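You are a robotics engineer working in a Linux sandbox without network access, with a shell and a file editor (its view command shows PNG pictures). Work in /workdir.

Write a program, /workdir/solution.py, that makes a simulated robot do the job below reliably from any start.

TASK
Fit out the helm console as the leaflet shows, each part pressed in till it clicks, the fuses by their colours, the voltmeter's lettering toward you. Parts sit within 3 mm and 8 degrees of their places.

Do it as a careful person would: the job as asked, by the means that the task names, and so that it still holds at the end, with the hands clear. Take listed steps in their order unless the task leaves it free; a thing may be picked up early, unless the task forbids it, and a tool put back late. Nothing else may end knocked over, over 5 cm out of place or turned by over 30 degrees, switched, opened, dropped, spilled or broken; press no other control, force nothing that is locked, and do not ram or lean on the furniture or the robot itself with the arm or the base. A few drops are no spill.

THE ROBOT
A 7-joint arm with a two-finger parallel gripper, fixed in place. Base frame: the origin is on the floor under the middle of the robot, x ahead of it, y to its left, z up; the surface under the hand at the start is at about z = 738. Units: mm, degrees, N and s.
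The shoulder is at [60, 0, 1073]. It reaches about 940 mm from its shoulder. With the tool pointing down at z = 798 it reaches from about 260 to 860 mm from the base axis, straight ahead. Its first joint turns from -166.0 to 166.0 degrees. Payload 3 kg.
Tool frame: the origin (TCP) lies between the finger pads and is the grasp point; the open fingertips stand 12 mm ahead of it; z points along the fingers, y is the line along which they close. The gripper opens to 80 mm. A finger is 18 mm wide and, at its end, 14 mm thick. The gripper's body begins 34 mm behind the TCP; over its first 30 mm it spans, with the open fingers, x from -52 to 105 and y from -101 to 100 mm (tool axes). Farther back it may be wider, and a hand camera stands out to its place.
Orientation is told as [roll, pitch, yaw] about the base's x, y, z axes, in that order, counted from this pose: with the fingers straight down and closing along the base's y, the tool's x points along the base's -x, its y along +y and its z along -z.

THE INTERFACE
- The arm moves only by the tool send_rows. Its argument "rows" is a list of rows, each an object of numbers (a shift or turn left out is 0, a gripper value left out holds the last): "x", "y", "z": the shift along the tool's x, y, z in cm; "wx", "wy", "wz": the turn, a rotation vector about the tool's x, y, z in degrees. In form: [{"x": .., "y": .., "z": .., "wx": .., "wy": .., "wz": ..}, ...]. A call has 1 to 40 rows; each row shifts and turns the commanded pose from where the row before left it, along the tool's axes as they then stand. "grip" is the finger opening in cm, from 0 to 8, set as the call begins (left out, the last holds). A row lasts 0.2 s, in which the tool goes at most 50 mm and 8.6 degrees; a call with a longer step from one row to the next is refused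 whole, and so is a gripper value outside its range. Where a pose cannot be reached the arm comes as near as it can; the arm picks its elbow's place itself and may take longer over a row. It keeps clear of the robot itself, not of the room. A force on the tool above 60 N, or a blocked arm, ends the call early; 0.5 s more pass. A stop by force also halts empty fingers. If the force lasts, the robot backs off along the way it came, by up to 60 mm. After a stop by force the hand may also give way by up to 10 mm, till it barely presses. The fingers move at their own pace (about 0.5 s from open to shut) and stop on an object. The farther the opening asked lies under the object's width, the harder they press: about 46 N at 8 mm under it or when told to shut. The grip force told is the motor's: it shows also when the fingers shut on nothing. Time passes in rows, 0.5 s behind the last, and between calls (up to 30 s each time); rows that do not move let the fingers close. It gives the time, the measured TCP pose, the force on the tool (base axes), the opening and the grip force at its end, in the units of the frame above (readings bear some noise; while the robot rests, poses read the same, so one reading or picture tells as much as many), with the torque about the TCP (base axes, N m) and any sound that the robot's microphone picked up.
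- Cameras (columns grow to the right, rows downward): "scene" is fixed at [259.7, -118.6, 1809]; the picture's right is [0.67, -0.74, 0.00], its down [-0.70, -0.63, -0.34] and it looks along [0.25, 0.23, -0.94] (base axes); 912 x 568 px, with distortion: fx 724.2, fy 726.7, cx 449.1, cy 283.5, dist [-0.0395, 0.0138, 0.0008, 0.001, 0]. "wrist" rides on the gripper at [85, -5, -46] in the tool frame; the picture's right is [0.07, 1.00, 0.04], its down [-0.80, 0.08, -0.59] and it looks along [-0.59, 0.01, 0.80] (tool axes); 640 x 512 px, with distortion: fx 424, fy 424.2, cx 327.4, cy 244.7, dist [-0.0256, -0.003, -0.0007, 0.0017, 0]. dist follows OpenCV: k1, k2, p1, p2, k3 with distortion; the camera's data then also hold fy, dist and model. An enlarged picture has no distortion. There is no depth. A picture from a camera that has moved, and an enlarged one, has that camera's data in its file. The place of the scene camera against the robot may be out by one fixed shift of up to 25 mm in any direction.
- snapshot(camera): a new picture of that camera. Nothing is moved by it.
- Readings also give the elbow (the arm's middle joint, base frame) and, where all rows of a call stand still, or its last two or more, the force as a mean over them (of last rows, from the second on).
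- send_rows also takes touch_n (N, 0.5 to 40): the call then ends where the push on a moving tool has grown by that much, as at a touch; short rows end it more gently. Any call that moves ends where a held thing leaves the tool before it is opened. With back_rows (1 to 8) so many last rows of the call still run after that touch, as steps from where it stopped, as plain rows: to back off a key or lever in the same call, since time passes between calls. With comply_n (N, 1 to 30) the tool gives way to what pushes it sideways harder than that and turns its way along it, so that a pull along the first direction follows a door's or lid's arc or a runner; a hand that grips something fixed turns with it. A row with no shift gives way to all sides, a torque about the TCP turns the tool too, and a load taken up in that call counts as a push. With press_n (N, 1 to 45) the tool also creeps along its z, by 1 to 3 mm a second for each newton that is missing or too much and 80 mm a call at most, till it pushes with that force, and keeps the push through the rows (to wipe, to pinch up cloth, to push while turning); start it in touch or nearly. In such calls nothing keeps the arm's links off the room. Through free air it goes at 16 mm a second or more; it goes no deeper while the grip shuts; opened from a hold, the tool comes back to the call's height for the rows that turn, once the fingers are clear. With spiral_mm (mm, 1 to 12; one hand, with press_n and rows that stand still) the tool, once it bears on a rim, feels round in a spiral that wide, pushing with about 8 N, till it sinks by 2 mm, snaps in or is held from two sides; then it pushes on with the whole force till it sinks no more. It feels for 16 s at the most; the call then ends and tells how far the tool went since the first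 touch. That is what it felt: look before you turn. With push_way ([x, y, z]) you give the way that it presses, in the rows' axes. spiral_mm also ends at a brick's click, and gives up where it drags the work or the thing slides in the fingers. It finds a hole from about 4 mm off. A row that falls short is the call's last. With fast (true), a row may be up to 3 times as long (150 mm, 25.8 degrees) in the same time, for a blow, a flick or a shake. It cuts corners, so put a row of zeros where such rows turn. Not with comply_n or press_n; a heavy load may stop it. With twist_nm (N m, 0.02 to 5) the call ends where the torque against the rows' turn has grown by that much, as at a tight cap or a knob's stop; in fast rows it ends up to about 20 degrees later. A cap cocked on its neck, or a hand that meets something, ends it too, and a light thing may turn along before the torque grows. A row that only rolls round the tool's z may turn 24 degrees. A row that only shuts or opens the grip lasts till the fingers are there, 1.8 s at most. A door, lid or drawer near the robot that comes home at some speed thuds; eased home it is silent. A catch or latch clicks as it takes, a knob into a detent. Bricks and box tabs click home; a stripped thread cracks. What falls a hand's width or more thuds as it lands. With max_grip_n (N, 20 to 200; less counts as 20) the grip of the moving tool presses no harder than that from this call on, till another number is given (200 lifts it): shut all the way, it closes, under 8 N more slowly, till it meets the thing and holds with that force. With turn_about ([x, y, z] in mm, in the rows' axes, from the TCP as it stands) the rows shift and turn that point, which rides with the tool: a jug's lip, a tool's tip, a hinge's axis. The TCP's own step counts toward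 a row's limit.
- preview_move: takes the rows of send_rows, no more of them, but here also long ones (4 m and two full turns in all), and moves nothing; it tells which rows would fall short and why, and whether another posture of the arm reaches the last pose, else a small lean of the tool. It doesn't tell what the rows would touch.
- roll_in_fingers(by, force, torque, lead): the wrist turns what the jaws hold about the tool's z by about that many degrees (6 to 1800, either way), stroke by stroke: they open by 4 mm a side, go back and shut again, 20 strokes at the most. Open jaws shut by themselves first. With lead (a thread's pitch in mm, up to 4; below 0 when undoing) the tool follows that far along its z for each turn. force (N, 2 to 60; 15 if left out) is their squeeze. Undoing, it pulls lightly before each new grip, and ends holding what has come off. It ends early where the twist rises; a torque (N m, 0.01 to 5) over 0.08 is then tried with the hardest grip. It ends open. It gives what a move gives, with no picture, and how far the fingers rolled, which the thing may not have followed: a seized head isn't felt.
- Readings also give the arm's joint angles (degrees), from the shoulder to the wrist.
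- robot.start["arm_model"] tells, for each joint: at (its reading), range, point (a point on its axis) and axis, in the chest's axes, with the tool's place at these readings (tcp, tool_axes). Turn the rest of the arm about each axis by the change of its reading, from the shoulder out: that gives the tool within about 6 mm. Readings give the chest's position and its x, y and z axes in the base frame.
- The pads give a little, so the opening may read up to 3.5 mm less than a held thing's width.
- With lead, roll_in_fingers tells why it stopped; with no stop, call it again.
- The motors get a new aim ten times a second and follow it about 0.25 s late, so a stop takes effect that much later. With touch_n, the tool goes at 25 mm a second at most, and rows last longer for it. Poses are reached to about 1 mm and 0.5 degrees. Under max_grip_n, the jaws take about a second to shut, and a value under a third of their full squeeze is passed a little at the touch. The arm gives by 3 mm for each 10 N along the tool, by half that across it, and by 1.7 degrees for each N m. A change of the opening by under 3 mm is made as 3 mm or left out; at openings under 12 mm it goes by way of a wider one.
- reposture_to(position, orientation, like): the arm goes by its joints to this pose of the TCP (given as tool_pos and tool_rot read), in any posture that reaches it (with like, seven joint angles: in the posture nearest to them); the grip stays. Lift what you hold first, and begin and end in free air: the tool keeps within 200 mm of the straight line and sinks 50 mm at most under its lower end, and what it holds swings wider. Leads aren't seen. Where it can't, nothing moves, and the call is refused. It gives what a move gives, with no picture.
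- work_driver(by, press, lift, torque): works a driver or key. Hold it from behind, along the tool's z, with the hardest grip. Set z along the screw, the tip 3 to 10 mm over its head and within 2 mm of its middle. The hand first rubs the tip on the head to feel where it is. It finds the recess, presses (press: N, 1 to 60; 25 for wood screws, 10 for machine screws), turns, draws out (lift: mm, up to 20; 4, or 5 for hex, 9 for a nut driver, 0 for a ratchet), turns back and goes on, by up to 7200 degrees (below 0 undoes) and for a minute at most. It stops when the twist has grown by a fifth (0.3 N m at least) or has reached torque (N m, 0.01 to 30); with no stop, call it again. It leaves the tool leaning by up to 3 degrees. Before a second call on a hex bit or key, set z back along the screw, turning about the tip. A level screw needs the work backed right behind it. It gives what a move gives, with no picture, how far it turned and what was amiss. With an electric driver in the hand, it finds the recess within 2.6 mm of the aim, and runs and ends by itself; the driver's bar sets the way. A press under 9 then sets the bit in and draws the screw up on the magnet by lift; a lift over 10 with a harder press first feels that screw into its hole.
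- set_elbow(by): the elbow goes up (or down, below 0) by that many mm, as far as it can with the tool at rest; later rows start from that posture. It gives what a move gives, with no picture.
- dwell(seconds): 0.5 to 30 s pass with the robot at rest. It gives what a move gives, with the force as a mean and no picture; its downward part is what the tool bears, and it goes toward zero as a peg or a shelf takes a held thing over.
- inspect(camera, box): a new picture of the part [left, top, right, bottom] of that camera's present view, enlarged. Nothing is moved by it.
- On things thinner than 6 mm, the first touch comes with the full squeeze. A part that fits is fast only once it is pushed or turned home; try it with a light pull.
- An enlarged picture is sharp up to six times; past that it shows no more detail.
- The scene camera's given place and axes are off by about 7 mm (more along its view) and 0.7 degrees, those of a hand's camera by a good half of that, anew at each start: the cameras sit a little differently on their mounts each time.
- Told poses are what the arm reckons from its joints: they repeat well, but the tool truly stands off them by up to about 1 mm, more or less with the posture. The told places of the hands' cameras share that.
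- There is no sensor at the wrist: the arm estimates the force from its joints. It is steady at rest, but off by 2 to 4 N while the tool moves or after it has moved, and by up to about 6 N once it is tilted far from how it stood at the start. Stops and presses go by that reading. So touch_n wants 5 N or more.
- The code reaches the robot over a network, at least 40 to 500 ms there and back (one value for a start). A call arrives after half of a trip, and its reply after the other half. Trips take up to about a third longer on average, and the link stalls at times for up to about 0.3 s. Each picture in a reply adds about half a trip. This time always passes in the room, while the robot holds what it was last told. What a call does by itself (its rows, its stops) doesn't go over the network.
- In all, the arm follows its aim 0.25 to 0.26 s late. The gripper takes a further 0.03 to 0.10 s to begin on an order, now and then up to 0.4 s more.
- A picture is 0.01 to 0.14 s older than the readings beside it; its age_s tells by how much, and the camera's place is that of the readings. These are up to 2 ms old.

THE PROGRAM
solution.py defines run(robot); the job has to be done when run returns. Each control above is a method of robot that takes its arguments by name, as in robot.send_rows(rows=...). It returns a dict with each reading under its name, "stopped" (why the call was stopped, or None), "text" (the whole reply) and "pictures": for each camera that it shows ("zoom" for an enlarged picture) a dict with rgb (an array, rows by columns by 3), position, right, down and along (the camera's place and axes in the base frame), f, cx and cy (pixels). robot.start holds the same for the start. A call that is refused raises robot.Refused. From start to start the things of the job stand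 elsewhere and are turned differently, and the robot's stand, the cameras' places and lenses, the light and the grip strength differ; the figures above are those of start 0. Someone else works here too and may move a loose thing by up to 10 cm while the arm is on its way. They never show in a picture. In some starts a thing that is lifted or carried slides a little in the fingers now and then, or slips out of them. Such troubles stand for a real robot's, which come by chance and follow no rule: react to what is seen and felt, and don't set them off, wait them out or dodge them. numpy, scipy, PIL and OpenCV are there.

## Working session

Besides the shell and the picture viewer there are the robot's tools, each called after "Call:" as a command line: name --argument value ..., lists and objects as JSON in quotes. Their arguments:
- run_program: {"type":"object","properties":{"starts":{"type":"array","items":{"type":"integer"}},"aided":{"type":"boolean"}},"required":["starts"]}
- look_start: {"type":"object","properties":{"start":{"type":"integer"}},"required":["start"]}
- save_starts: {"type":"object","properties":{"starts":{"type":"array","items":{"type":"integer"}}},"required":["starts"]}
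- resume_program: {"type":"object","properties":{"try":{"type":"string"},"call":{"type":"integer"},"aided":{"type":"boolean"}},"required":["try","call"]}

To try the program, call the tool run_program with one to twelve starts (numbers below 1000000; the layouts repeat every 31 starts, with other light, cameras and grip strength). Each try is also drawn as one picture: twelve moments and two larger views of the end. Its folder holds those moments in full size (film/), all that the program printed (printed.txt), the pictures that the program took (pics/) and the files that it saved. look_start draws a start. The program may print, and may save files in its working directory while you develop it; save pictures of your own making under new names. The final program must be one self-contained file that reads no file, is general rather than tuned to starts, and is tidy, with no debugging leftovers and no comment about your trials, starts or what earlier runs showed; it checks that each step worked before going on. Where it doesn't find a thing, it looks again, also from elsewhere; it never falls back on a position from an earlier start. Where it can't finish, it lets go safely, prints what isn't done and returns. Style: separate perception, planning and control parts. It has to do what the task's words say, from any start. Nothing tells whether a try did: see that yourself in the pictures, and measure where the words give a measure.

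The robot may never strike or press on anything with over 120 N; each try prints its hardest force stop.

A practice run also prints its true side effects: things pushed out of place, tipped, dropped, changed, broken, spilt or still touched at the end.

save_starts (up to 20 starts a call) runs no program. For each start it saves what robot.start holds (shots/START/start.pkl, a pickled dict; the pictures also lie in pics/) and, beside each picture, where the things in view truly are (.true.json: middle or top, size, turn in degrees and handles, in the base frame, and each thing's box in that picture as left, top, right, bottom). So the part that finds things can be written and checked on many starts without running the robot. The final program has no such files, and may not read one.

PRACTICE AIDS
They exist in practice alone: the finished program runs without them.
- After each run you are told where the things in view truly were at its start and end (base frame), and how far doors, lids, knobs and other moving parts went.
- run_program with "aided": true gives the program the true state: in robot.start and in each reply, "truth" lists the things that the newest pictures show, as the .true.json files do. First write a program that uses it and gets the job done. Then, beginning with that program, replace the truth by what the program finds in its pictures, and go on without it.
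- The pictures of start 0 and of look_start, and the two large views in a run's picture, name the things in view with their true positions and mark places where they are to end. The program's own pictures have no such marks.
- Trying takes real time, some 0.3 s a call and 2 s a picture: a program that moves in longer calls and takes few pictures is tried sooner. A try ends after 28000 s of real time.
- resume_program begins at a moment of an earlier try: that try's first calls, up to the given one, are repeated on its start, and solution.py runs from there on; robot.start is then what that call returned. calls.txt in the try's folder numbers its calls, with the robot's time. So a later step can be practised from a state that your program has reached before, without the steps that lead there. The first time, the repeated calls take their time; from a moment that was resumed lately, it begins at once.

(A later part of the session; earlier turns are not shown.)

Call:
run_program --starts '[283,287,290,291,297,298,301,302,306,308,309,311]'

```text
start 283: the program ran to its end; ended at 1926 s after 1008 calls; force stops 0; side effects: none; picture: runs/066_start283/film.png
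truly, at the start (base frame, mm): lamp rocker middle [489.0, 198.0, 754.0], turned -140.0 degrees; lamp rocker middle [517.0, 426.0, 754.0], turned -96.0 degrees; lamp rocker middle [602.0, 372.0, 754.0], turned -133.0 degrees; horn rocker middle [877.0, 339.0, 754.0], turned -123.0 degrees; voltmeter middle [708.0, -352.0, 757.0], turned 85.0 degrees; power outlet barrel middle [764.0, 247.0, 762.0], turned -39.0 degrees; main switch grip middle [452.0, 470.0, 758.0], turned 78.0 degrees; cube relay middle [461.0, 268.0, 756.0], turned 155.0 degrees; cube relay middle [532.0, -133.0, 756.0], turned -23.0 degrees; terminal boot middle [667.0, 386.0, 752.0], turned 175.0 degrees; terminal boot middle [767.0, 399.0, 752.0], turned -140.0 degrees; blade fuse middle [753.0, -280.0, 744.0], turned 101.0 degrees; blade fuse middle [717.0, -160.0, 744.0], turned 7.0 degrees; blade fuse middle [519.0, -189.0, 744.0], turned 95.0 degrees; blade fuse middle [788.0, -167.0, 744.0], turned 134.0 degrees; blade fuse middle [813.0, -218.0, 744.0], turned 170.0 degrees
truly, at the end (base frame, mm): lamp rocker middle [572.0, 76.0, 778.0], turned 91.0 degrees; lamp rocker middle [571.0, 122.0, 778.0], turned 91.0 degrees; lamp rocker middle [570.0, 168.0, 778.0], turned 91.0 degrees; horn rocker middle [573.0, 29.0, 778.0], turned -89.0 degrees; voltmeter middle [631.0, 156.0, 779.0], turned -89.0 degrees; power outlet barrel middle [574.0, -35.0, 776.0], turned 144.0 degrees; main switch grip middle [627.0, 78.0, 800.0], turned -89.0 degrees; cube relay middle [693.0, 8.0, 802.0], turned -89.0 degrees; cube relay middle [694.0, -44.0, 802.0], turned -89.0 degrees; terminal boot middle [634.0, 7.0, 801.0], turned -4.0 degrees; terminal boot middle [635.0, -45.0, 801.0], turned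 39.0 degrees; blade fuse middle [691.0, 93.0, 797.0], turned -89.0 degrees; blade fuse middle [690.0, 142.0, 797.0], turned -89.0 degrees; blade fuse middle [691.0, 118.0, 797.0], turned -89.0 degrees; blade fuse middle [690.0, 166.0, 797.0], turned -89.0 degrees; blade fuse middle [692.0, 69.0, 797.0], turned -90.0 degrees
All parts are pressed home.

start 287: the program ran to its end; ended at 2030 s after 1004 calls; force stops 0; side effects: none; picture: runs/066_start287/film.png
truly, at the start (base frame, mm): lamp rocker middle [479.0, 562.0, 747.0], turned 174.0 degrees; lamp rocker middle [330.0, 779.0, 747.0], turned 25.0 degrees; lamp rocker middle [288.0, 667.0, 747.0], turned -28.0 degrees; horn rocker middle [345.0, 529.0, 747.0], turned -53.0 degrees; voltmeter middle [465.0, 684.0, 749.0], turned 80.0 degrees; power outlet barrel middle [259.0, 601.0, 755.0], turned -21.0 degrees; main switch grip middle [538.0, 728.0, 751.0], turned -167.0 degrees; cube relay middle [297.0, 474.0, 749.0], turned -122.0 degrees; cube relay middle [559.0, 618.0, 749.0], turned -102.0 degrees; terminal boot middle [874.0, 253.0, 745.0], turned -107.0 degrees; terminal boot middle [486.0, 238.0, 745.0], turned -19.0 degrees; blade fuse middle [810.0, 212.0, 737.0], turned -81.0 degrees; blade fuse middle [559.0, 207.0, 737.0], turned 155.0 degrees; blade fuse middle [724.0, 92.0, 737.0], turned 86.0 degrees; blade fuse middle [794.0, 312.0, 737.0], turned 43.0 degrees; blade fuse middle [653.0, 167.0, 737.0], turned 170.0 degrees
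truly, at the end (base frame, mm): lamp rocker middle [528.0, 388.0, 771.0], turned 128.0 degrees; lamp rocker middle [498.0, 426.0, 771.0], turned 128.0 degrees; lamp rocker middle [468.0, 464.0, 771.0], turned 128.0 degrees; horn rocker middle [557.0, 350.0, 771.0], turned -52.0 degrees; voltmeter middle [526.0, 492.0, 772.0], turned -52.0 degrees; power outlet barrel middle [599.0, 297.0, 770.0], turned -159.0 degrees; main switch grip middle [572.0, 424.0, 795.0], turned -52.0 degrees; cube relay middle [671.0, 408.0, 796.0], turned -52.0 degrees; cube relay middle [704.0, 365.0, 796.0], turned -52.0 degrees; terminal boot middle [622.0, 370.0, 796.0], turned 137.0 degrees; terminal boot middle [655.0, 327.0, 796.0], turned -159.0 degrees; blade fuse middle [569.0, 537.0, 792.0], turned -52.0 degrees; blade fuse middle [585.0, 517.0, 792.0], turned -52.0 degrees; blade fuse middle [600.0, 497.0, 792.0], turned -51.0 degrees; blade fuse middle [616.0, 477.0, 792.0], turned -51.0 degrees; blade fuse middle [631.0, 457.0, 792.0], turned -52.0 degrees
All parts are pressed home.

start 290: the program ran to its end; ended at 1961 s after 983 calls; force stops 0; side effects: none; picture: runs/066_start290/film.png
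truly, at the start (base frame, mm): lamp rocker middle [599.0, 493.0, 760.0], turned 90.0 degrees; lamp rocker middle [208.0, 576.0, 760.0], turned -31.0 degrees; lamp rocker middle [172.0, 519.0, 760.0], turned 157.0 degrees; horn rocker middle [304.0, 322.0, 760.0], turned -143.0 degrees; voltmeter middle [279.0, 618.0, 763.0], turned -54.0 degrees; power outlet barrel middle [393.0, 721.0, 768.0], turned 170.0 degrees; main switch grip middle [760.0, 375.0, 764.0], turned -65.0 degrees; cube relay middle [196.0, 438.0, 762.0], turned -15.0 degrees; cube relay middle [566.0, 67.0, 762.0], turned -163.0 degrees; terminal boot middle [380.0, 587.0, 758.0], turned 152.0 degrees; terminal boot middle [518.0, 518.0, 758.0], turned -30.0 degrees; blade fuse middle [704.0, 124.0, 751.0], turned 78.0 degrees; blade fuse middle [439.0, 156.0, 751.0], turned 6.0 degrees; blade fuse middle [808.0, 89.0, 751.0], turned 13.0 degrees; blade fuse middle [519.0, 213.0, 751.0], turned -161.0 degrees; blade fuse middle [604.0, 185.0, 751.0], turned 138.0 degrees
truly, at the end (base frame, mm): lamp rocker middle [440.0, 363.0, 784.0], turned -42.0 degrees; lamp rocker middle [405.0, 394.0, 784.0], turned -42.0 degrees; lamp rocker middle [371.0, 424.0, 784.0], turned -42.0 degrees; horn rocker middle [474.0, 332.0, 784.0], turned -42.0 degrees; voltmeter middle [421.0, 460.0, 785.0], turned -42.0 degrees; power outlet barrel middle [521.0, 289.0, 782.0], turned 3.0 degrees; main switch grip middle [476.0, 404.0, 806.0], turned 138.0 degrees; cube relay middle [609.0, 370.0, 808.0], turned -42.0 degrees; cube relay middle [570.0, 405.0, 808.0], turned -42.0 degrees; terminal boot middle [531.0, 361.0, 807.0], turned 22.0 degrees; terminal boot middle [569.0, 326.0, 807.0], turned 170.0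 degrees; blade fuse middle [508.0, 461.0, 803.0], turned -42.0 degrees; blade fuse middle [472.0, 493.0, 803.0], turned -42.0 degrees; blade fuse middle [490.0, 477.0, 803.0], turned -42.0 degrees; blade fuse middle [454.0, 509.0, 803.0], turned -42.0 degrees; blade fuse middle [526.0, 445.0, 803.0], turned -42.0 degrees
black relay: the part is not as it was seen
black rocker: there is no room for the hand
All parts are pressed home.

start 291: the program ran to its end; ended at 1816 s after 1008 calls; force stops 1, the hardest at 60 N; side effects: none; picture: runs/066_start291/film.png
truly, at the start (base frame, mm): lamp rocker middle [216.0, 339.0, 750.0], turned 80.0 degrees; lamp rocker middle [85.0, 540.0, 750.0], turned -87.0 degrees; lamp rocker middle [378.0, 628.0, 750.0], turned -145.0 degrees; horn rocker middle [189.0, 486.0, 750.0], turned -25.0 degrees; voltmeter middle [140.0, 628.0, 753.0], turned -45.0 degrees; power outlet barrel middle [265.0, 579.0, 758.0], turned -80.0 degrees; main switch grip middle [451.0, 106.0, 754.0], turned -158.0 degrees; cube relay middle [167.0, 763.0, 752.0], turned -178.0 degrees; cube relay middle [-61.0, 599.0, 752.0], turned 66.0 degrees; terminal boot middle [293.0, 741.0, 748.0], turned -128.0 degrees; terminal boot middle [570.0, 369.0, 748.0], turned -148.0 degrees; blade fuse middle [709.0, 103.0, 740.0], turned 96.0 degrees; blade fuse middle [321.0, 189.0, 740.0], turned 48.0 degrees; blade fuse middle [548.0, 73.0, 740.0], turned -154.0 degrees; blade fuse middle [364.0, 162.0, 740.0], turned -85.0 degrees; blade fuse middle [627.0, 280.0, 740.0], turned 36.0 degrees
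truly, at the end (base frame, mm): lamp rocker middle [345.0, 346.0, 774.0], turned 136.0 degrees; lamp rocker middle [311.0, 379.0, 774.0], turned 136.0 degrees; lamp rocker middle [277.0, 412.0, 774.0], turned 136.0 degrees; horn rocker middle [379.0, 314.0, 774.0], turned -44.0 degrees; voltmeter middle [330.0, 447.0, 775.0], turned -44.0 degrees; power outlet barrel middle [426.0, 268.0, 773.0], turned 144.0 degrees; main switch grip middle [384.0, 388.0, 797.0], turned 136.0 degrees; cube relay middle [519.0, 348.0, 798.0], turned -44.0 degrees; cube relay middle [481.0, 385.0, 798.0], turned -44.0 degrees; terminal boot middle [439.0, 342.0, 798.0], turned 100.0 degrees; terminal boot middle [477.0, 305.0, 798.0], turned 108.0 degrees; blade fuse middle [366.0, 497.0, 794.0], turned -44.0 degrees; blade fuse middle [383.0, 479.0, 794.0], turned -44.0 degrees; blade fuse middle [401.0, 462.0, 794.0], turned -44.0 degrees; blade fuse middle [418.0, 445.0, 794.0], turned -44.0 degrees; blade fuse middle [436.0, 428.0, 794.0], turned -44.0 degrees
All parts are pressed home.

start 297: the program ran to its end; ended at 1015 s after 606 calls; force stops 0; side effects: none; picture: runs/066_start297/film.png
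truly, at the start (base frame, mm): lamp rocker middle [231.0, 441.0, 760.0], turned -128.0 degrees; lamp rocker middle [346.0, 386.0, 760.0], turned 113.0 degrees; lamp rocker middle [509.0, 735.0, 760.0], turned 37.0 degrees; horn rocker middle [226.0, 564.0, 760.0], turned -11.0 degrees; voltmeter middle [443.0, 252.0, 763.0], turned 57.0 degrees; power outlet barrel middle [319.0, 776.0, 768.0], turned -120.0 degrees; main switch grip middle [575.0, 574.0, 764.0], turned 82.0 degrees; cube relay middle [323.0, 610.0, 762.0], turned 103.0 degrees; cube relay middle [462.0, 524.0, 762.0], turned -125.0 degrees; terminal boot middle [434.0, 552.0, 759.0], turned -15.0 degrees; terminal boot middle [867.0, 245.0, 759.0], turned -140.0 degrees; blade fuse middle [711.0, 157.0, 751.0], turned -67.0 degrees; blade fuse middle [638.0, 203.0, 751.0], turned -66.0 degrees; blade fuse middle [557.0, 93.0, 751.0], turned 97.0 degrees; blade fuse middle [574.0, 164.0, 751.0], turned -46.0 degrees; blade fuse middle [615.0, 100.0, 751.0], turned 9.0 degrees
truly, at the end (base frame, mm): lamp rocker middle [231.0, 441.0, 760.0], turned -128.0 degrees; lamp rocker middle [346.0, 386.0, 760.0], turned 113.0 degrees; lamp rocker middle [509.0, 735.0, 760.0], turned 37.0 degrees; horn rocker middle [226.0, 564.0, 760.0], turned -11.0 degrees; voltmeter middle [443.0, 252.0, 763.0], turned 57.0 degrees; power outlet barrel middle [319.0, 776.0, 768.0], turned -120.0 degrees; main switch grip middle [575.0, 574.0, 764.0], turned 82.0 degrees; cube relay middle [323.0, 610.0, 762.0], turned 103.0 degrees; cube relay middle [462.0, 524.0, 762.0], turned -125.0 degrees; terminal boot middle [434.0, 552.0, 759.0], turned -15.0 degrees; terminal boot middle [867.0, 245.0, 759.0], turned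 -140.0 degrees; blade fuse middle [543.0, 508.0, 802.0], turned -47.0 degrees; blade fuse middle [559.0, 491.0, 802.0], turned -48.0 degrees; blade fuse middle [575.0, 474.0, 802.0], turned -47.0 degrees; blade fuse middle [590.0, 457.0, 802.0], turned -47.0 degrees; blade fuse middle [606.0, 440.0, 802.0], turned -48.0 degrees
clear cover: the stray part did not come
Not fitted: clear cover, black relay, black relay, red switch grip, black voltmeter, red boot, black boot, black rocker, black rocker, black rocker, red rocker, black outlet

start 298: the program ran to its end; ended at 1897 s after 1019 calls; force stops 0; side effects: none; picture: runs/066_start298/film.png
truly, at the start (base frame, mm): lamp rocker middle [376.0, 786.0, 749.0], turned 170.0 degrees; lamp rocker middle [189.0, 423.0, 749.0], turned 125.0 degrees; lamp rocker middle [577.0, 355.0, 749.0], turned -82.0 degrees; horn rocker middle [288.0, 728.0, 749.0], turned 19.0 degrees; voltmeter middle [216.0, 312.0, 752.0], turned -59.0 degrees; power outlet barrel middle [-47.0, 690.0, 758.0], turned -89.0 degrees; main switch grip middle [135.0, 551.0, 754.0], turned -105.0 degrees; cube relay middle [127.0, 454.0, 751.0], turned -38.0 degrees; cube relay middle [244.0, 606.0, 751.0], turned -61.0 degrees; terminal boot middle [146.0, 636.0, 747.0], turned -113.0 degrees; terminal boot middle [60.0, 727.0, 747.0], turned 89.0 degrees; blade fuse middle [572.0, 120.0, 739.0], turned -63.0 degrees; blade fuse middle [340.0, 159.0, 739.0], turned 115.0 degrees; blade fuse middle [673.0, 209.0, 739.0], turned -47.0 degrees; blade fuse middle [376.0, 215.0, 739.0], turned 0.0 degrees; blade fuse middle [618.0, 221.0, 739.0], turned -128.0 degrees
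truly, at the end (base frame, mm): lamp rocker middle [316.0, 392.0, 774.0], turned 133.0 degrees; lamp rocker middle [282.0, 428.0, 774.0], turned 134.0 degrees; lamp rocker middle [249.0, 463.0, 774.0], turned 134.0 degrees; horn rocker middle [349.0, 357.0, 774.0], turned -47.0 degrees; voltmeter middle [304.0, 497.0, 775.0], turned -46.0 degrees; power outlet barrel middle [396.0, 308.0, 773.0], turned 147.0 degrees; main switch grip middle [357.0, 433.0, 798.0], turned 133.0 degrees; cube relay middle [495.0, 387.0, 799.0], turned -46.0 degrees; cube relay middle [457.0, 426.0, 799.0], turned -47.0 degrees; terminal boot middle [412.0, 383.0, 799.0], turned -158.0 degrees; terminal boot middle [450.0, 344.0, 799.0], turned -41.0 degrees; blade fuse middle [396.0, 491.0, 795.0], turned -46.0 degrees; blade fuse middle [361.0, 527.0, 795.0], turned -46.0 degrees; blade fuse middle [378.0, 509.0, 795.0], turned -45.0 degrees; blade fuse middle [343.0, 546.0, 795.0], turned -46.0 degrees; blade fuse middle [413.0, 472.0, 795.0], turned -46.0 degrees
black relay: the part slipped out of the fingers
black relay: the part is not as it was seen
All parts are pressed home.

start 301: the program ran to its end; ended at 1576 s after 900 calls; force stops 1, the hardest at 60 N; side effects: none; picture: runs/066_start301/film.png
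truly, at the start (base frame, mm): lamp rocker middle [451.0, -304.0, 754.0], turned 44.0 degrees; lamp rocker middle [823.0, 436.0, 754.0], turned 38.0 degrees; lamp rocker middle [681.0, -127.0, 754.0], turned 30.0 degrees; horn rocker middle [614.0, 447.0, 754.0], turned 37.0 degrees; voltmeter middle [531.0, 367.0, 756.0], turned -26.0 degrees; power outlet barrel middle [430.0, 470.0, 762.0], turned -35.0 degrees; main switch grip middle [765.0, 481.0, 758.0], turned -96.0 degrees; cube relay middle [698.0, 302.0, 756.0], turned 173.0 degrees; cube relay middle [444.0, 115.0, 756.0], turned 75.0 degrees; terminal boot middle [585.0, 277.0, 752.0], turned 20.0 degrees; terminal boot middle [409.0, 202.0, 752.0], turned -104.0 degrees; blade fuse middle [722.0, -84.0, 744.0], turned 151.0 degrees; blade fuse middle [431.0, -93.0, 744.0], turned 82.0 degrees; blade fuse middle [413.0, -223.0, 744.0], turned -34.0 degrees; blade fuse middle [424.0, -27.0, 744.0], turned 178.0 degrees; blade fuse middle [388.0, -80.0, 744.0], turned 51.0 degrees
truly, at the end (base frame, mm): lamp rocker middle [530.0, 163.0, 778.0], turned 91.0 degrees; lamp rocker middle [530.0, 115.0, 778.0], turned 90.0 degrees; lamp rocker middle [529.0, 210.0, 778.0], turned 91.0 degrees; horn rocker middle [530.0, 68.0, 778.0], turned -89.0 degrees; voltmeter middle [591.0, 197.0, 779.0], turned -90.0 degrees; power outlet barrel middle [531.0, 2.0, 776.0], turned 146.0 degrees; main switch grip middle [587.0, 117.0, 801.0], turned 91.0 degrees; cube relay middle [653.0, 45.0, 802.0], turned -90.0 degrees; cube relay middle [654.0, -8.0, 802.0], turned -89.0 degrees; terminal boot middle [592.0, 45.0, 802.0], turned 114.0 degrees; terminal boot middle [593.0, -8.0, 802.0], turned 77.0 degrees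; blade fuse middle [651.0, 206.0, 798.0], turned -90.0 degrees; blade fuse middle [651.0, 181.0, 798.0], turned -90.0 degrees; blade fuse middle [652.0, 157.0, 798.0], turned -90.0 degrees; blade fuse middle [652.0, 132.0, 798.0], turned -89.0 degrees; blade fuse middle [652.0, 108.0, 798.0], turned -89.0 degrees
red rocker: the arm stopped on its way: the held thing left the tool; the commanded pose is now the measured one
All parts are pressed home.

start 302: the program ran to its end; ended at 1673 s after 984 calls; force stops 0; side effects: none; picture: runs/066_start302/film.png
truly, at the start (base frame, mm): lamp rocker middle [330.0, 584.0, 757.0], turned 32.0 degrees; lamp rocker middle [306.0, 335.0, 757.0], turned -156.0 degrees; lamp rocker middle [132.0, 562.0, 757.0], turned -42.0 degrees; horn rocker middle [769.0, 296.0, 757.0], turned -179.0 degrees; voltmeter middle [390.0, 614.0, 760.0], turned -43.0 degrees; power outlet barrel middle [654.0, 419.0, 765.0], turned 162.0 degrees; main switch grip middle [401.0, 233.0, 761.0], turned 7.0 degrees; cube relay middle [539.0, 536.0, 759.0], turned -90.0 degrees; cube relay middle [349.0, 290.0, 759.0], turned 101.0 degrees; terminal boot middle [350.0, 403.0, 755.0], turned -93.0 degrees; terminal boot middle [401.0, 489.0, 755.0], turned -119.0 degrees; blade fuse middle [668.0, 2.0, 748.0], turned 55.0 degrees; blade fuse middle [695.0, 229.0, 748.0], turned -130.0 degrees; blade fuse middle [841.0, 6.0, 748.0], turned -6.0 degrees; blade fuse middle [671.0, 194.0, 748.0], turned 70.0 degrees; blade fuse middle [826.0, 193.0, 748.0], turned 15.0 degrees
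truly, at the end (base frame, mm): lamp rocker middle [484.0, 322.0, 781.0], turned 139.0 degrees; lamp rocker middle [449.0, 352.0, 781.0], turned -42.0 degrees; lamp rocker middle [518.0, 292.0, 781.0], turned -42.0 degrees; horn rocker middle [552.0, 261.0, 781.0], turned -41.0 degrees; voltmeter middle [499.0, 389.0, 782.0], turned -42.0 degrees; power outlet barrel middle [600.0, 219.0, 779.0], turned 59.0 degrees; main switch grip middle [554.0, 333.0, 803.0], turned -42.0 degrees; cube relay middle [687.0, 301.0, 804.0], turned -42.0 degrees; cube relay middle [648.0, 335.0, 805.0], turned -42.0 degrees; terminal boot middle [609.0, 291.0, 804.0], turned -162.0 degrees; terminal boot middle [648.0, 256.0, 804.0], turned 168.0 degrees; blade fuse middle [585.0, 390.0, 800.0], turned -41.0 degrees; blade fuse middle [549.0, 422.0, 800.0], turned -41.0 degrees; blade fuse middle [567.0, 406.0, 800.0], turned -41.0 degrees; blade fuse middle [532.0, 438.0, 800.0], turned -42.0 degrees; blade fuse middle [603.0, 374.0, 800.0], turned -42.0 degrees
yellow fuse: the fingertips missed the part
black rocker: the part slipped out of the fingers
All parts are pressed home.

start 306: the program ran to its end; ended at 1843 s after 938 calls; force stops 0; side effects: none; picture: runs/066_start306/film.png
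truly, at the start (base frame, mm): lamp rocker middle [803.0, -349.0, 746.0], turned 69.0 degrees; lamp rocker middle [600.0, -224.0, 746.0], turned -92.0 degrees; lamp rocker middle [789.0, -151.0, 746.0], turned 134.0 degrees; horn rocker middle [288.0, -385.0, 746.0], turned -137.0 degrees; voltmeter middle [582.0, -283.0, 748.0], turned 42.0 degrees; power outlet barrel middle [382.0, -279.0, 753.0], turned -121.0 degrees; main switch grip middle [727.0, -372.0, 750.0], turned -153.0 degrees; cube relay middle [772.0, -216.0, 748.0], turned 2.0 degrees; cube relay middle [704.0, -423.0, 748.0], turned 72.0 degrees; terminal boot middle [762.0, -101.0, 744.0], turned 157.0 degrees; terminal boot middle [247.0, -767.0, 744.0], turned -113.0 degrees; blade fuse middle [214.0, -595.0, 737.0], turned -50.0 degrees; blade fuse middle [411.0, -674.0, 737.0], turned -62.0 degrees; blade fuse middle [131.0, -658.0, 737.0], turned -44.0 degrees; blade fuse middle [350.0, -706.0, 737.0], turned -143.0 degrees; blade fuse middle [344.0, -646.0, 737.0], turned 32.0 degrees
truly, at the end (base frame, mm): lamp rocker middle [445.0, -399.0, 768.0], turned 40.0 degrees; lamp rocker middle [511.0, -344.0, 768.0], turned 40.0 degrees; lamp rocker middle [478.0, -372.0, 768.0], turned -140.0 degrees; horn rocker middle [412.0, -427.0, 768.0], turned -140.0 degrees; voltmeter middle [537.0, -395.0, 769.0], turned -140.0 degrees; power outlet barrel middle [367.0, -466.0, 767.0], turned 4.0 degrees; main switch grip middle [479.0, -438.0, 789.0], turned 40.0 degrees; cube relay middle [468.0, -526.0, 790.0], turned -140.0 degrees; cube relay middle [430.0, -557.0, 790.0], turned -140.0 degrees; terminal boot middle [432.0, -484.0, 790.0], turned 101.0 degrees; terminal boot middle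 [395.0, -515.0, 790.0], turned 169.0 degrees; blade fuse middle [527.0, -475.0, 786.0], turned -139.0 degrees; blade fuse middle [561.0, -446.0, 786.0], turned -140.0 degrees; blade fuse middle [544.0, -461.0, 786.0], turned -140.0 degrees; blade fuse middle [579.0, -432.0, 786.0], turned -140.0 degrees; blade fuse middle [510.0, -489.0, 786.0], turned -140.0 degrees
All parts are pressed home.

start 308: the program ran to its end; ended at 1890 s after 961 calls; force stops 0; side effects: none; picture: runs/066_start308/film.png
truly, at the start (base frame, mm): lamp rocker middle [421.0, 268.0, 751.0], turned 172.0 degrees; lamp rocker middle [394.0, 570.0, 751.0], turned -20.0 degrees; lamp rocker middle [475.0, 743.0, 751.0], turned 103.0 degrees; horn rocker middle [846.0, 148.0, 751.0], turned -179.0 degrees; voltmeter middle [641.0, 202.0, 753.0], turned 4.0 degrees; power outlet barrel middle [226.0, 465.0, 759.0], turned 159.0 degrees; main switch grip middle [338.0, 426.0, 755.0], turned 171.0 degrees; cube relay middle [605.0, 575.0, 753.0], turned 106.0 degrees; cube relay middle [234.0, 702.0, 753.0], turned 22.0 degrees; terminal boot middle [463.0, 645.0, 749.0], turned 175.0 degrees; terminal boot middle [394.0, 804.0, 749.0], turned -49.0 degrees; blade fuse middle [725.0, 323.0, 741.0], turned 131.0 degrees; blade fuse middle [756.0, 370.0, 741.0], turned 11.0 degrees; blade fuse middle [870.0, 304.0, 741.0], turned -116.0 degrees; blade fuse middle [581.0, 181.0, 741.0], turned 96.0 degrees; blade fuse middle [722.0, 227.0, 754.0], turned 116.0 degrees
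truly, at the end (base frame, mm): lamp rocker middle [492.0, 381.0, 775.0], turned -44.0 degrees; lamp rocker middle [426.0, 446.0, 775.0], turned 135.0 degrees; lamp rocker middle [459.0, 414.0, 775.0], turned 135.0 degrees; horn rocker middle [525.0, 349.0, 775.0], turned -45.0 degrees; voltmeter middle [478.0, 480.0, 776.0], turned -45.0 degrees; power outlet barrel middle [571.0, 304.0, 773.0], turned -6.0 degrees; main switch grip middle [530.0, 421.0, 797.0], turned -45.0 degrees; cube relay middle [663.0, 381.0, 798.0], turned -45.0 degrees; cube relay middle [625.0, 418.0, 798.0], turned -44.0 degrees; terminal boot middle [584.0, 376.0, 798.0], turned 41.0 degrees; terminal boot middle [621.0, 339.0, 798.0], turned 28.0 degrees; blade fuse middle [513.0, 527.0, 794.0], turned -45.0 degrees; blade fuse middle [531.0, 510.0, 794.0], turned -45.0 degrees; blade fuse middle [548.0, 494.0, 794.0], turned -44.0 degrees; blade fuse middle [565.0, 477.0, 794.0], turned -45.0 degrees; blade fuse middle [582.0, 460.0, 794.0], turned -45.0 degrees
All parts are pressed home.

start 309: the program ran to its end; ended at 2107 s after 1210 calls; force stops 0; side effects: none; picture: runs/066_start309/film.png
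truly, at the start (base frame, mm): lamp rocker middle [537.0, -117.0, 752.0], turned -79.0 degrees; lamp rocker middle [842.0, -48.0, 752.0], turned -134.0 degrees; lamp rocker middle [544.0, 123.0, 752.0], turned -158.0 degrees; horn rocker middle [853.0, -127.0, 752.0], turned 36.0 degrees; voltmeter middle [828.0, 276.0, 755.0], turned 72.0 degrees; power outlet barrel middle [718.0, -382.0, 760.0], turned -163.0 degrees; main switch grip middle [538.0, 300.0, 756.0], turned 178.0 degrees; cube relay middle [818.0, 23.0, 754.0], turned -73.0 degrees; cube relay middle [787.0, 198.0, 754.0], turned 105.0 degrees; terminal boot middle [561.0, 347.0, 750.0], turned 117.0 degrees; terminal boot middle [653.0, 262.0, 750.0], turned -79.0 degrees; blade fuse middle [730.0, -251.0, 743.0], turned 46.0 degrees; blade fuse middle [685.0, -296.0, 743.0], turned 137.0 degrees; blade fuse middle [664.0, -377.0, 743.0], turned -149.0 degrees; blade fuse middle [811.0, -216.0, 743.0], turned 69.0 degrees; blade fuse middle [563.0, -236.0, 755.0], turned 84.0 degrees
truly, at the end (base frame, mm): lamp rocker middle [641.0, 5.0, 775.0], turned 93.0 degrees; lamp rocker middle [643.0, -40.0, 775.0], turned 93.0 degrees; lamp rocker middle [638.0, 50.0, 775.0], turned 93.0 degrees; horn rocker middle [645.0, -85.0, 775.0], turned -87.0 degrees; voltmeter middle [697.0, 40.0, 776.0], turned -87.0 degrees; power outlet barrel middle [648.0, -147.0, 774.0], turned 111.0 degrees; main switch grip middle [696.0, -36.0, 797.0], turned -87.0 degrees; cube relay middle [764.0, -152.0, 798.0], turned -87.0 degrees; cube relay middle [762.0, -101.0, 798.0], turned -87.0 degrees; terminal boot middle [705.0, -104.0, 798.0], turned 32.0 degrees; terminal boot middle [707.0, -155.0, 798.0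], turned 77.0 degrees; blade fuse middle [758.0, -20.0, 794.0], turned -88.0 degrees; blade fuse middle [755.0, 27.0, 794.0], turned -87.0 degrees; blade fuse middle [757.0, 4.0, 794.0], turned -87.0 degrees; blade fuse middle [754.0, 51.0, 794.0], turned -87.0 degrees; blade fuse middle [759.0, -43.0, 794.0], turned -87.0 degrees
black relay: the part does not enter its seat
black relay: the part slipped out of the fingers
All parts are pressed home.

start 311: the program ran to its end; ended at 1575 s after 917 calls; force stops 0; side effects: none; picture: runs/066_start311/film.png
truly, at the start (base frame, mm): lamp rocker middle [729.0, 152.0, 758.0], turned 160.0 degrees; lamp rocker middle [655.0, 73.0, 758.0], turned -46.0 degrees; lamp rocker middle [748.0, 323.0, 758.0], turned -45.0 degrees; horn rocker middle [540.0, 154.0, 758.0], turned -40.0 degrees; voltmeter middle [467.0, 275.0, 761.0], turned -173.0 degrees; power outlet barrel middle [609.0, 326.0, 766.0], turned 67.0 degrees; main switch grip middle [416.0, -332.0, 762.0], turned -88.0 degrees; cube relay middle [679.0, 169.0, 760.0], turned -86.0 degrees; cube relay middle [697.0, 271.0, 760.0], turned -125.0 degrees; terminal boot middle [699.0, -310.0, 756.0], turned 128.0 degrees; terminal boot middle [442.0, -104.0, 756.0], turned 168.0 degrees; blade fuse middle [499.0, -394.0, 748.0], turned 130.0 degrees; blade fuse middle [703.0, -374.0, 748.0], turned -91.0 degrees; blade fuse middle [414.0, -424.0, 748.0], turned 1.0 degrees; blade fuse middle [540.0, -292.0, 748.0], turned 26.0 degrees; blade fuse middle [640.0, -351.0, 748.0], turned -119.0 degrees
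truly, at the end (base frame, mm): lamp rocker middle [568.0, 14.0, 783.0], turned 84.0 degrees; lamp rocker middle [559.0, -81.0, 783.0], turned 85.0 degrees; lamp rocker middle [564.0, -34.0, 783.0], turned 85.0 degrees; horn rocker middle [555.0, -129.0, 783.0], turned -96.0 degrees; voltmeter middle [629.0, -5.0, 784.0], turned -95.0 degrees; power outlet barrel middle [548.0, -195.0, 781.0], turned -28.0 degrees; main switch grip middle [616.0, -86.0, 806.0], turned 85.0 degrees; cube relay middle [670.0, -218.0, 807.0], turned -95.0 degrees; cube relay middle [676.0, -164.0, 807.0], turned -95.0 degrees; terminal boot middle [614.0, -159.0, 807.0], turned -144.0 degrees; terminal boot middle [609.0, -213.0, 807.0], turned 72.0 degrees; blade fuse middle [691.0, -3.0, 803.0], turned -96.0 degrees; blade fuse middle [689.0, -28.0, 803.0], turned -96.0 degrees; blade fuse middle [686.0, -53.0, 803.0], turned -95.0 degrees; blade fuse middle [684.0, -77.0, 803.0], turned 83.0 degrees; blade fuse middle [681.0, -102.0, 803.0], turned -95.0 degrees
All parts are pressed home.
```

```bash
cd /workdir; grep -v "^\[[0-9]*\]     " runs/066_start297/log.txt | cut -c1-150 | grep "ADD\|SCAN\|STRAY\|PLUCK\|SETBACK\|CALIB" | awk -F'[][]' '$2<80 || $2>380' | head -170; ls runs/066_start297/pics/*wrist.png | xargs -n1 basename | tr '\n' ' '
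```

```text
[2] CALIB 1 [573.2 396.2 777.6] 0.9784 [-0.03, 0.04, -0.2, 0.36, 0.18, 0.06] 0.81
[12] CALIB 5 [565.1 395.9 788.1] 0.9684 [1.43, -1.3, -7.81, 0.3, 0.55, 0.55] 0.68
[21] CALIB 8 [565.2 395.8 787.8] 0.9684 [1.15, -0.95, -7.53, 0.35, 0.6, 0.03] 0.54
[27] SCAN [ 336.  -118.   -38.7] (400, (0, 0))
[30] ADD yellow fuse [ 217.2 -211.4  -36.4] 1.53 [1. 0. 0.]
[31] ADD green fuse [ 251.3 -164.5  -36.4] 1.75 [1. 0. 0.]
[32] ADD red fuse [275.  -55.5 -36.5] 1.82 [1. 0. 0.]
[33] ADD red fuse [ 176.8 -150.5  -36.4] 1.52 [1. 0. 0.]
[34] ADD white fuse card [253.4  23.8 -32.9] 1.81 [-0. -0.  1.]
[35] ADD blue fuse [191.3 -77.4 -36.5] 1.73 [1. 0. 0.]
[36] ADD black boot [316.3 119.9 -29.1] 1.9 [0. 0. 1.]
[36] SCAN [336.  166.  -38.8] (400, (0, 0))
[39] ADD None None [168.3 159.5 -16.3] 0.0 [ 45.3 133.   90. ]
[39] SCAN [ 49.3 166.  -38.8] (400, (0, 0))
[42] ADD red switch grip [-123.9  128.3  -23.2] 1.77 [0. 0. 1.]
[43] ADD black rocker [-287.3  189.4  -27.3] 1.66 [-1.   0.   0.1]
[43] SCAN [  49.3 -118.   -38.7] (400, (0, 0))
[46] ADD black voltmeter [  22.9 -186.9  -24.5] 1.87 [-0. -0.  1.]
[47] ADD black rocker [-141.5 -167.3  -27.2] 1.63 [-1.   0.   0.1]
[47] ADD None None [-166.5   12.6  -19.7] 0.0 [39. 25. 76.]
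[47] SCAN [-237.3 -118.   -38.7] (400, (0, 0))
[50] ADD black rocker [-260.2 -213.8  -27.2] 1.62 [-1.   0.   0.1]
[51] ADD black relay [-163.9   11.6  -25.3] 1.59 [ 1. -0. -0.]
[52] ADD red boot [-203.5    9.7  -29.1] 1.9 [0. 0. 1.]
[53] ADD red rocker [-355.6 -135.7  -27.2] 1.28 [-1.   0.   0.1]
[54] ADD black relay [-321.8  -32.2  -25.3] 1.76 [1. 0. 0.]
[54] SCAN [-237.3  166.   -38.8] (400, (0, 0))
[57] ADD black outlet [-446.9   77.9  -19.5] 1.71 [ 0. -0.  1.]
[57] SCAN [-524.   166.   -38.8] (400, (0, 0))
[60] ADD None None [-492.    -1.7  -16.3] 0.0 [59.  39.4 90. ]
[61] ADD None None [-580.8  -66.2  -16.2] 0.0 [82.5 23.8 90. ]
[62] ADD None None [-641.2  -45.5  -16.2] 0.0 [58.6 31.1 90. ]
[63] ADD None None [-560.4  132.5  -16.3] 0.0 [68. 54. 90.]
[64] ADD None None [-648.6   85.8  -16.3] 0.0 [43.4 54.1 90. ]
[64] SCAN [-524.  -118.   -38.7] (400, (0, 0))
[67] ADD None None [-574.1  -75.5  -16.2] 0.0 [94.2 25.4 90. ]
[68] ADD None None [-639.7  -58.5  -16.2] 0.0 [89.8 23.6 90. ]
[435] SCAN [-524.  -118.   -38.7] (400, (-60, 60))
[437] SCAN [-524.   166.   -38.8] (400, (-60, 60))
[437] SCAN [-237.3  166.   -38.8] (400, (-60, 60))
[439] SCAN [-237.3 -118.   -38.7] (400, (-60, 60))
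[441] SCAN [  49.3 -118.   -38.7] (400, (-60, 60))
[443] SCAN [ 49.3 166.  -38.8] (400, (-60, 60))
[445] SCAN [336.  166.  -38.8] (400, (-60, 60))
[447] SCAN [ 336.  -118.   -38.7] (400, (-60, 60))
[449] SCAN [253.4  23.8 -32.9] (240,)
[452] ADD white fuse card [253.5  23.6 -32.9] 1.45 [-0. -0.  1.]
[452] SCAN [168.3 159.5 -16.3] (240,)
[455] ADD white fuse card [166.3 151.8 -33. ] 1.36 [-0.  0.  1.]
[455] SCAN [-355.6 -135.7  -27.2] (240,)
[458] ADD red rocker [-353.4 -135.1  -27.2] 1.45 [-1.  -0.   0.1]
[458] SCAN [-492.    -1.7  -16.3] (240,)
[461] ADD None None [-489.8   -0.3  -16.3] 0.0 [60.  39.6 90. ]
[461] SCAN [-560.4  132.5  -16.3] (240,)
[464] ADD None None [-558.5  132.7  -16.3] 0.0 [71.  56.9 90. ]
[464] SCAN [-648.6   85.8  -16.3] (240,)
[464] SCAN [-574.1  -75.5  -16.2] (240,)
[467] ADD None None [-574.9  -73.3  -16.2] 0.0 [94.2 23.3 90. ]
[467] SCAN [-639.7  -58.5  -16.2] (240,)
[470] ADD None None [-642.1  -51.3  -16.2] 0.0 [97.5 31.2 90. ]
[470] SCAN [-566.  -160.   -38.7] (280, (60, 0))
[472] SCAN [-566.     3.   -38.8] (280, (60, 0))
[475] ADD None None [-648.1   88.   -16.3] 0.0 [43.5 56.9 90. ]
[475] SCAN [-566.   166.   -38.8] (280, (60, 0))
[477] SCAN [-377.2  166.   -38.8] (280, (60, 0))
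[479] SCAN [-377.2    3.   -38.7] (280, (60, 0))
[481] SCAN [-377.2 -160.   -38.7] (280, (60, 0))
[484] ADD red rocker [-353.6 -135.6  -27.2] 1.45 [-1.  -0.   0.1]
[484] SCAN [-188.4 -160.   -38.7] (280, (60, 0))
[486] SCAN [-188.4    3.   -38.7] (280, (60, 0))
[488] SCAN [-188.4  166.   -38.8] (280, (60, 0))
[490] SCAN [  0.4 166.  -38.8] (280, (60, 0))
[492] SCAN [  0.4   3.  -38.7] (280, (60, 0))
[494] SCAN [   0.4 -160.   -38.7] (280, (60, 0))
[496] SCAN [ 189.2 -160.   -38.7] (280, (60, 0))
[498] SCAN [189.2   3.  -38.7] (280, (60, 0))
[501] ADD white fuse card [253.3  23.5 -32.9] 1.45 [ 0. -0.  1.]
[501] ADD None None [138.8  35.5 -21.7] 0.0 [35.1  6.1 68.3]
[501] SCAN [189.2 166.  -38.8] (280, (60, 0))
[504] ADD None None [166.4 157.1 -16.3] 0.0 [ 51.1 148.   90. ]
[504] ADD None None [305.7 271.2 -16.3] 0.0 [69.  18.9 90. ]
[504] SCAN [378.  166.  -38.8] (280, (60, 0))
[506] SCAN [378.    3.  -38.7] (280, (60, 0))
[508] SCAN [ 378.  -160.   -38.7] (280, (60, 0))
[512] STRAY (array([-41.6,  62.1,  13.5]), array([99., 21., 54.]))
[512] PLUCK (33, np.float64(24.0), np.float64(6.7), np.float64(0.0)) 3.8
[520] SETBACK the stray part did not come
[520] SCAN [-41.6  62.1  13.5] ()
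[522] SCAN [-524.  -118.   -38.7] (400, (-60, 60))
[524] SCAN [-524.   166.   -38.8] (400, (-60, 60))
[524] SCAN [-237.3  166.   -38.8] (400, (-60, 60))
[526] SCAN [-237.3 -118.   -38.7] (400, (-60, 60))
[529] ADD red rocker [-353.6 -135.4  -27.2] 1.45 [-1.  -0.   0.1]
[529] SCAN [  49.3 -118.   -38.7] (400, (-60, 60))
[531] SCAN [ 49.3 166.  -38.8] (400, (-60, 60))
[533] SCAN [336.  166.  -38.8] (400, (-60, 60))
[535] SCAN [ 336.  -118.   -38.7] (400, (-60, 60))
[537] SCAN [166.3 151.8 -33. ] (240,)
[540] ADD white fuse card [179.3 156.3 -33. ] 1.3 [-0. -0.  1.]
[540] SCAN [-353.4 -135.1  -27.2] (240,)
[543] ADD red rocker [-353.4 -135.   -27.2] 1.45 [-1.  -0.   0.1]
[543] SCAN [-489.8   -0.3  -16.3] (240,)
[546] ADD None None [-491.5    1.2  -16.3] 0.0 [40. 61. 90.]
[546] SCAN [-558.5  132.7  -16.3] (240,)
[549] ADD None None [-558.6  133.5  -16.3] 0.0 [70.8 57.1 90. ]
[549] SCAN [-574.9  -73.3  -16.2] (240,)
[552] ADD None None [-574.6  -73.5  -16.2] 0.0 [93.9 23.3 90. ]
[552] SCAN [-642.1  -51.3  -16.2] (240,)
[555] ADD None None [-641.4  -51.3  -16.2] 0.0 [97.6 30.5 90. ]
[555] SCAN [-648.1   88.   -16.3] (240,)
[555] SCAN [253.3  23.5 -32.9] (240,)
[559] ADD white fuse card [253.4  23.7 -32.9] 1.45 [-0. -0.  1.]
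[559] SCAN [138.8  35.5 -21.7] (240,)
[561] SCAN [305.7 271.2 -16.3] (240,)
[561] SCAN [-566.  -160.   -38.7] (280, (60, 0))
[563] SCAN [-566.     3.   -38.8] (280, (60, 0))
[566] ADD None None [-647.2   87.1  -16.3] 0.0 [43.7 56.4 90. ]
[566] SCAN [-566.   166.   -38.8] (280, (60, 0))
[568] SCAN [-377.2  166.   -38.8] (280, (60, 0))
[570] SCAN [-377.2    3.   -38.7] (280, (60, 0))
[572] SCAN [-377.2 -160.   -38.7] (280, (60, 0))
[575] ADD red rocker [-353.8 -135.4  -27.2] 1.45 [-1.  -0.   0.1]
[575] SCAN [-188.4 -160.   -38.7] (280, (60, 0))
[577] SCAN [-188.4    3.   -38.7] (280, (60, 0))
[580] ADD red switch grip [-124.1  127.9  -23.2] 1.45 [-0. -0.  1.]
[580] SCAN [-188.4  166.   -38.8] (280, (60, 0))
[582] SCAN [  0.4 166.  -38.8] (280, (60, 0))
[584] SCAN [  0.4   3.  -38.7] (280, (60, 0))
[586] SCAN [   0.4 -160.   -38.7] (280, (60, 0))
[588] SCAN [ 189.2 -160.   -38.7] (280, (60, 0))
[590] SCAN [189.2   3.  -38.7] (280, (60, 0))
[593] ADD white fuse card [253.2  23.5 -32.9] 1.45 [ 0. -0.  1.]
[593] ADD None None [138.4  36.1 -22.4] 0.0 [33.7  5.4 65.3]
[593] SCAN [189.2 166.  -38.8] (280, (60, 0))
[596] ADD None None [166.4 156.9 -16.3] 0.0 [ 51.1 148.   90. ]
[596] ADD None None [304.6 269.2 -16.3] 0.0 [70.4 18.4 90. ]
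[596] SCAN [378.  166.  -38.8] (280, (60, 0))
[598] SCAN [378.    3.  -38.7] (280, (60, 0))
[600] SCAN [ 378.  -160.   -38.7] (280, (60, 0))
[604] STRAY (array([-50.7,  -3.5,  13.5]), array([175. , 153.2,  54. ]))
[604] PLUCK None 2.2
000_wrist.png 002_wrist.png 005_wrist.png 007_wrist.png 009_wrist.png 012_wrist.png 014_wrist.png 017_wrist.png 020_wrist.png 026_wrist.png 028_wrist.png 031_wrist.png 033_wrist.png 036_wrist.png 046_wrist.png 049_wrist.png 054_wrist.png 058_wrist.png 067_wrist.png 071_wrist.png 080_wrist.png 088_wrist.png 103_wrist.png 113_wrist.png 128_wrist.png 150_wrist.png 166_wrist.png 180_wrist.png 190_wrist.png 203_wrist.png 240_wrist.png 256_wrist.png 269_wrist.png 296_wrist.png 319_wrist.png 332_wrist.png 341_wrist.png 354_wrist.png 392_wrist.png 408_wrist.png 421_wrist.png 430_wrist.png 442_wrist.png 469_wrist.png 486_wrist.png 488_wrist.png 491_wrist.png 493_wrist.png 495_wrist.png 497_wrist.png 499_wrist.png 501_wrist.png 504_wrist.png 507_wrist.png 510_wrist.png 513_wrist.png 516_wrist.png 519_wrist.png 523_wrist.png 525_wrist.png 528_wrist.png 530_wrist.png 532_wrist.png 534_wrist.png 537_wrist.png 539_wrist.png 541_wrist.png 543_wrist.png 545_wrist.png 547_wrist.png 549_wrist.png 551_wrist.png 554_wrist.png 558_wrist.png 560_wrist.png 562_wrist.png 564_wrist.png 574_wrist.png 576_wrist.png 578_wrist.png 581_wrist.png 584_wrist.png 586_wrist.png 588_wrist.png 590_wrist.png 592_wrist.png 595_wrist.png 598_wrist.png 601_wrist.png 604_wrist.png 607_wrist.png 611_wrist.png 615_wrist.png 617_wrist.png 619_wrist.png 622_wrist.png 624_wrist.png 626_wrist.png 628_wrist.png 631_wrist.png 633_wrist.png 636_wrist.png 638_wrist.png 640_wrist.png 642_wrist.png 644_wrist.png 646_wrist.png 649_wrist.png 653_wrist.png 655_wrist.png 657_wrist.png 659_wrist.png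 661_wrist.png 
```

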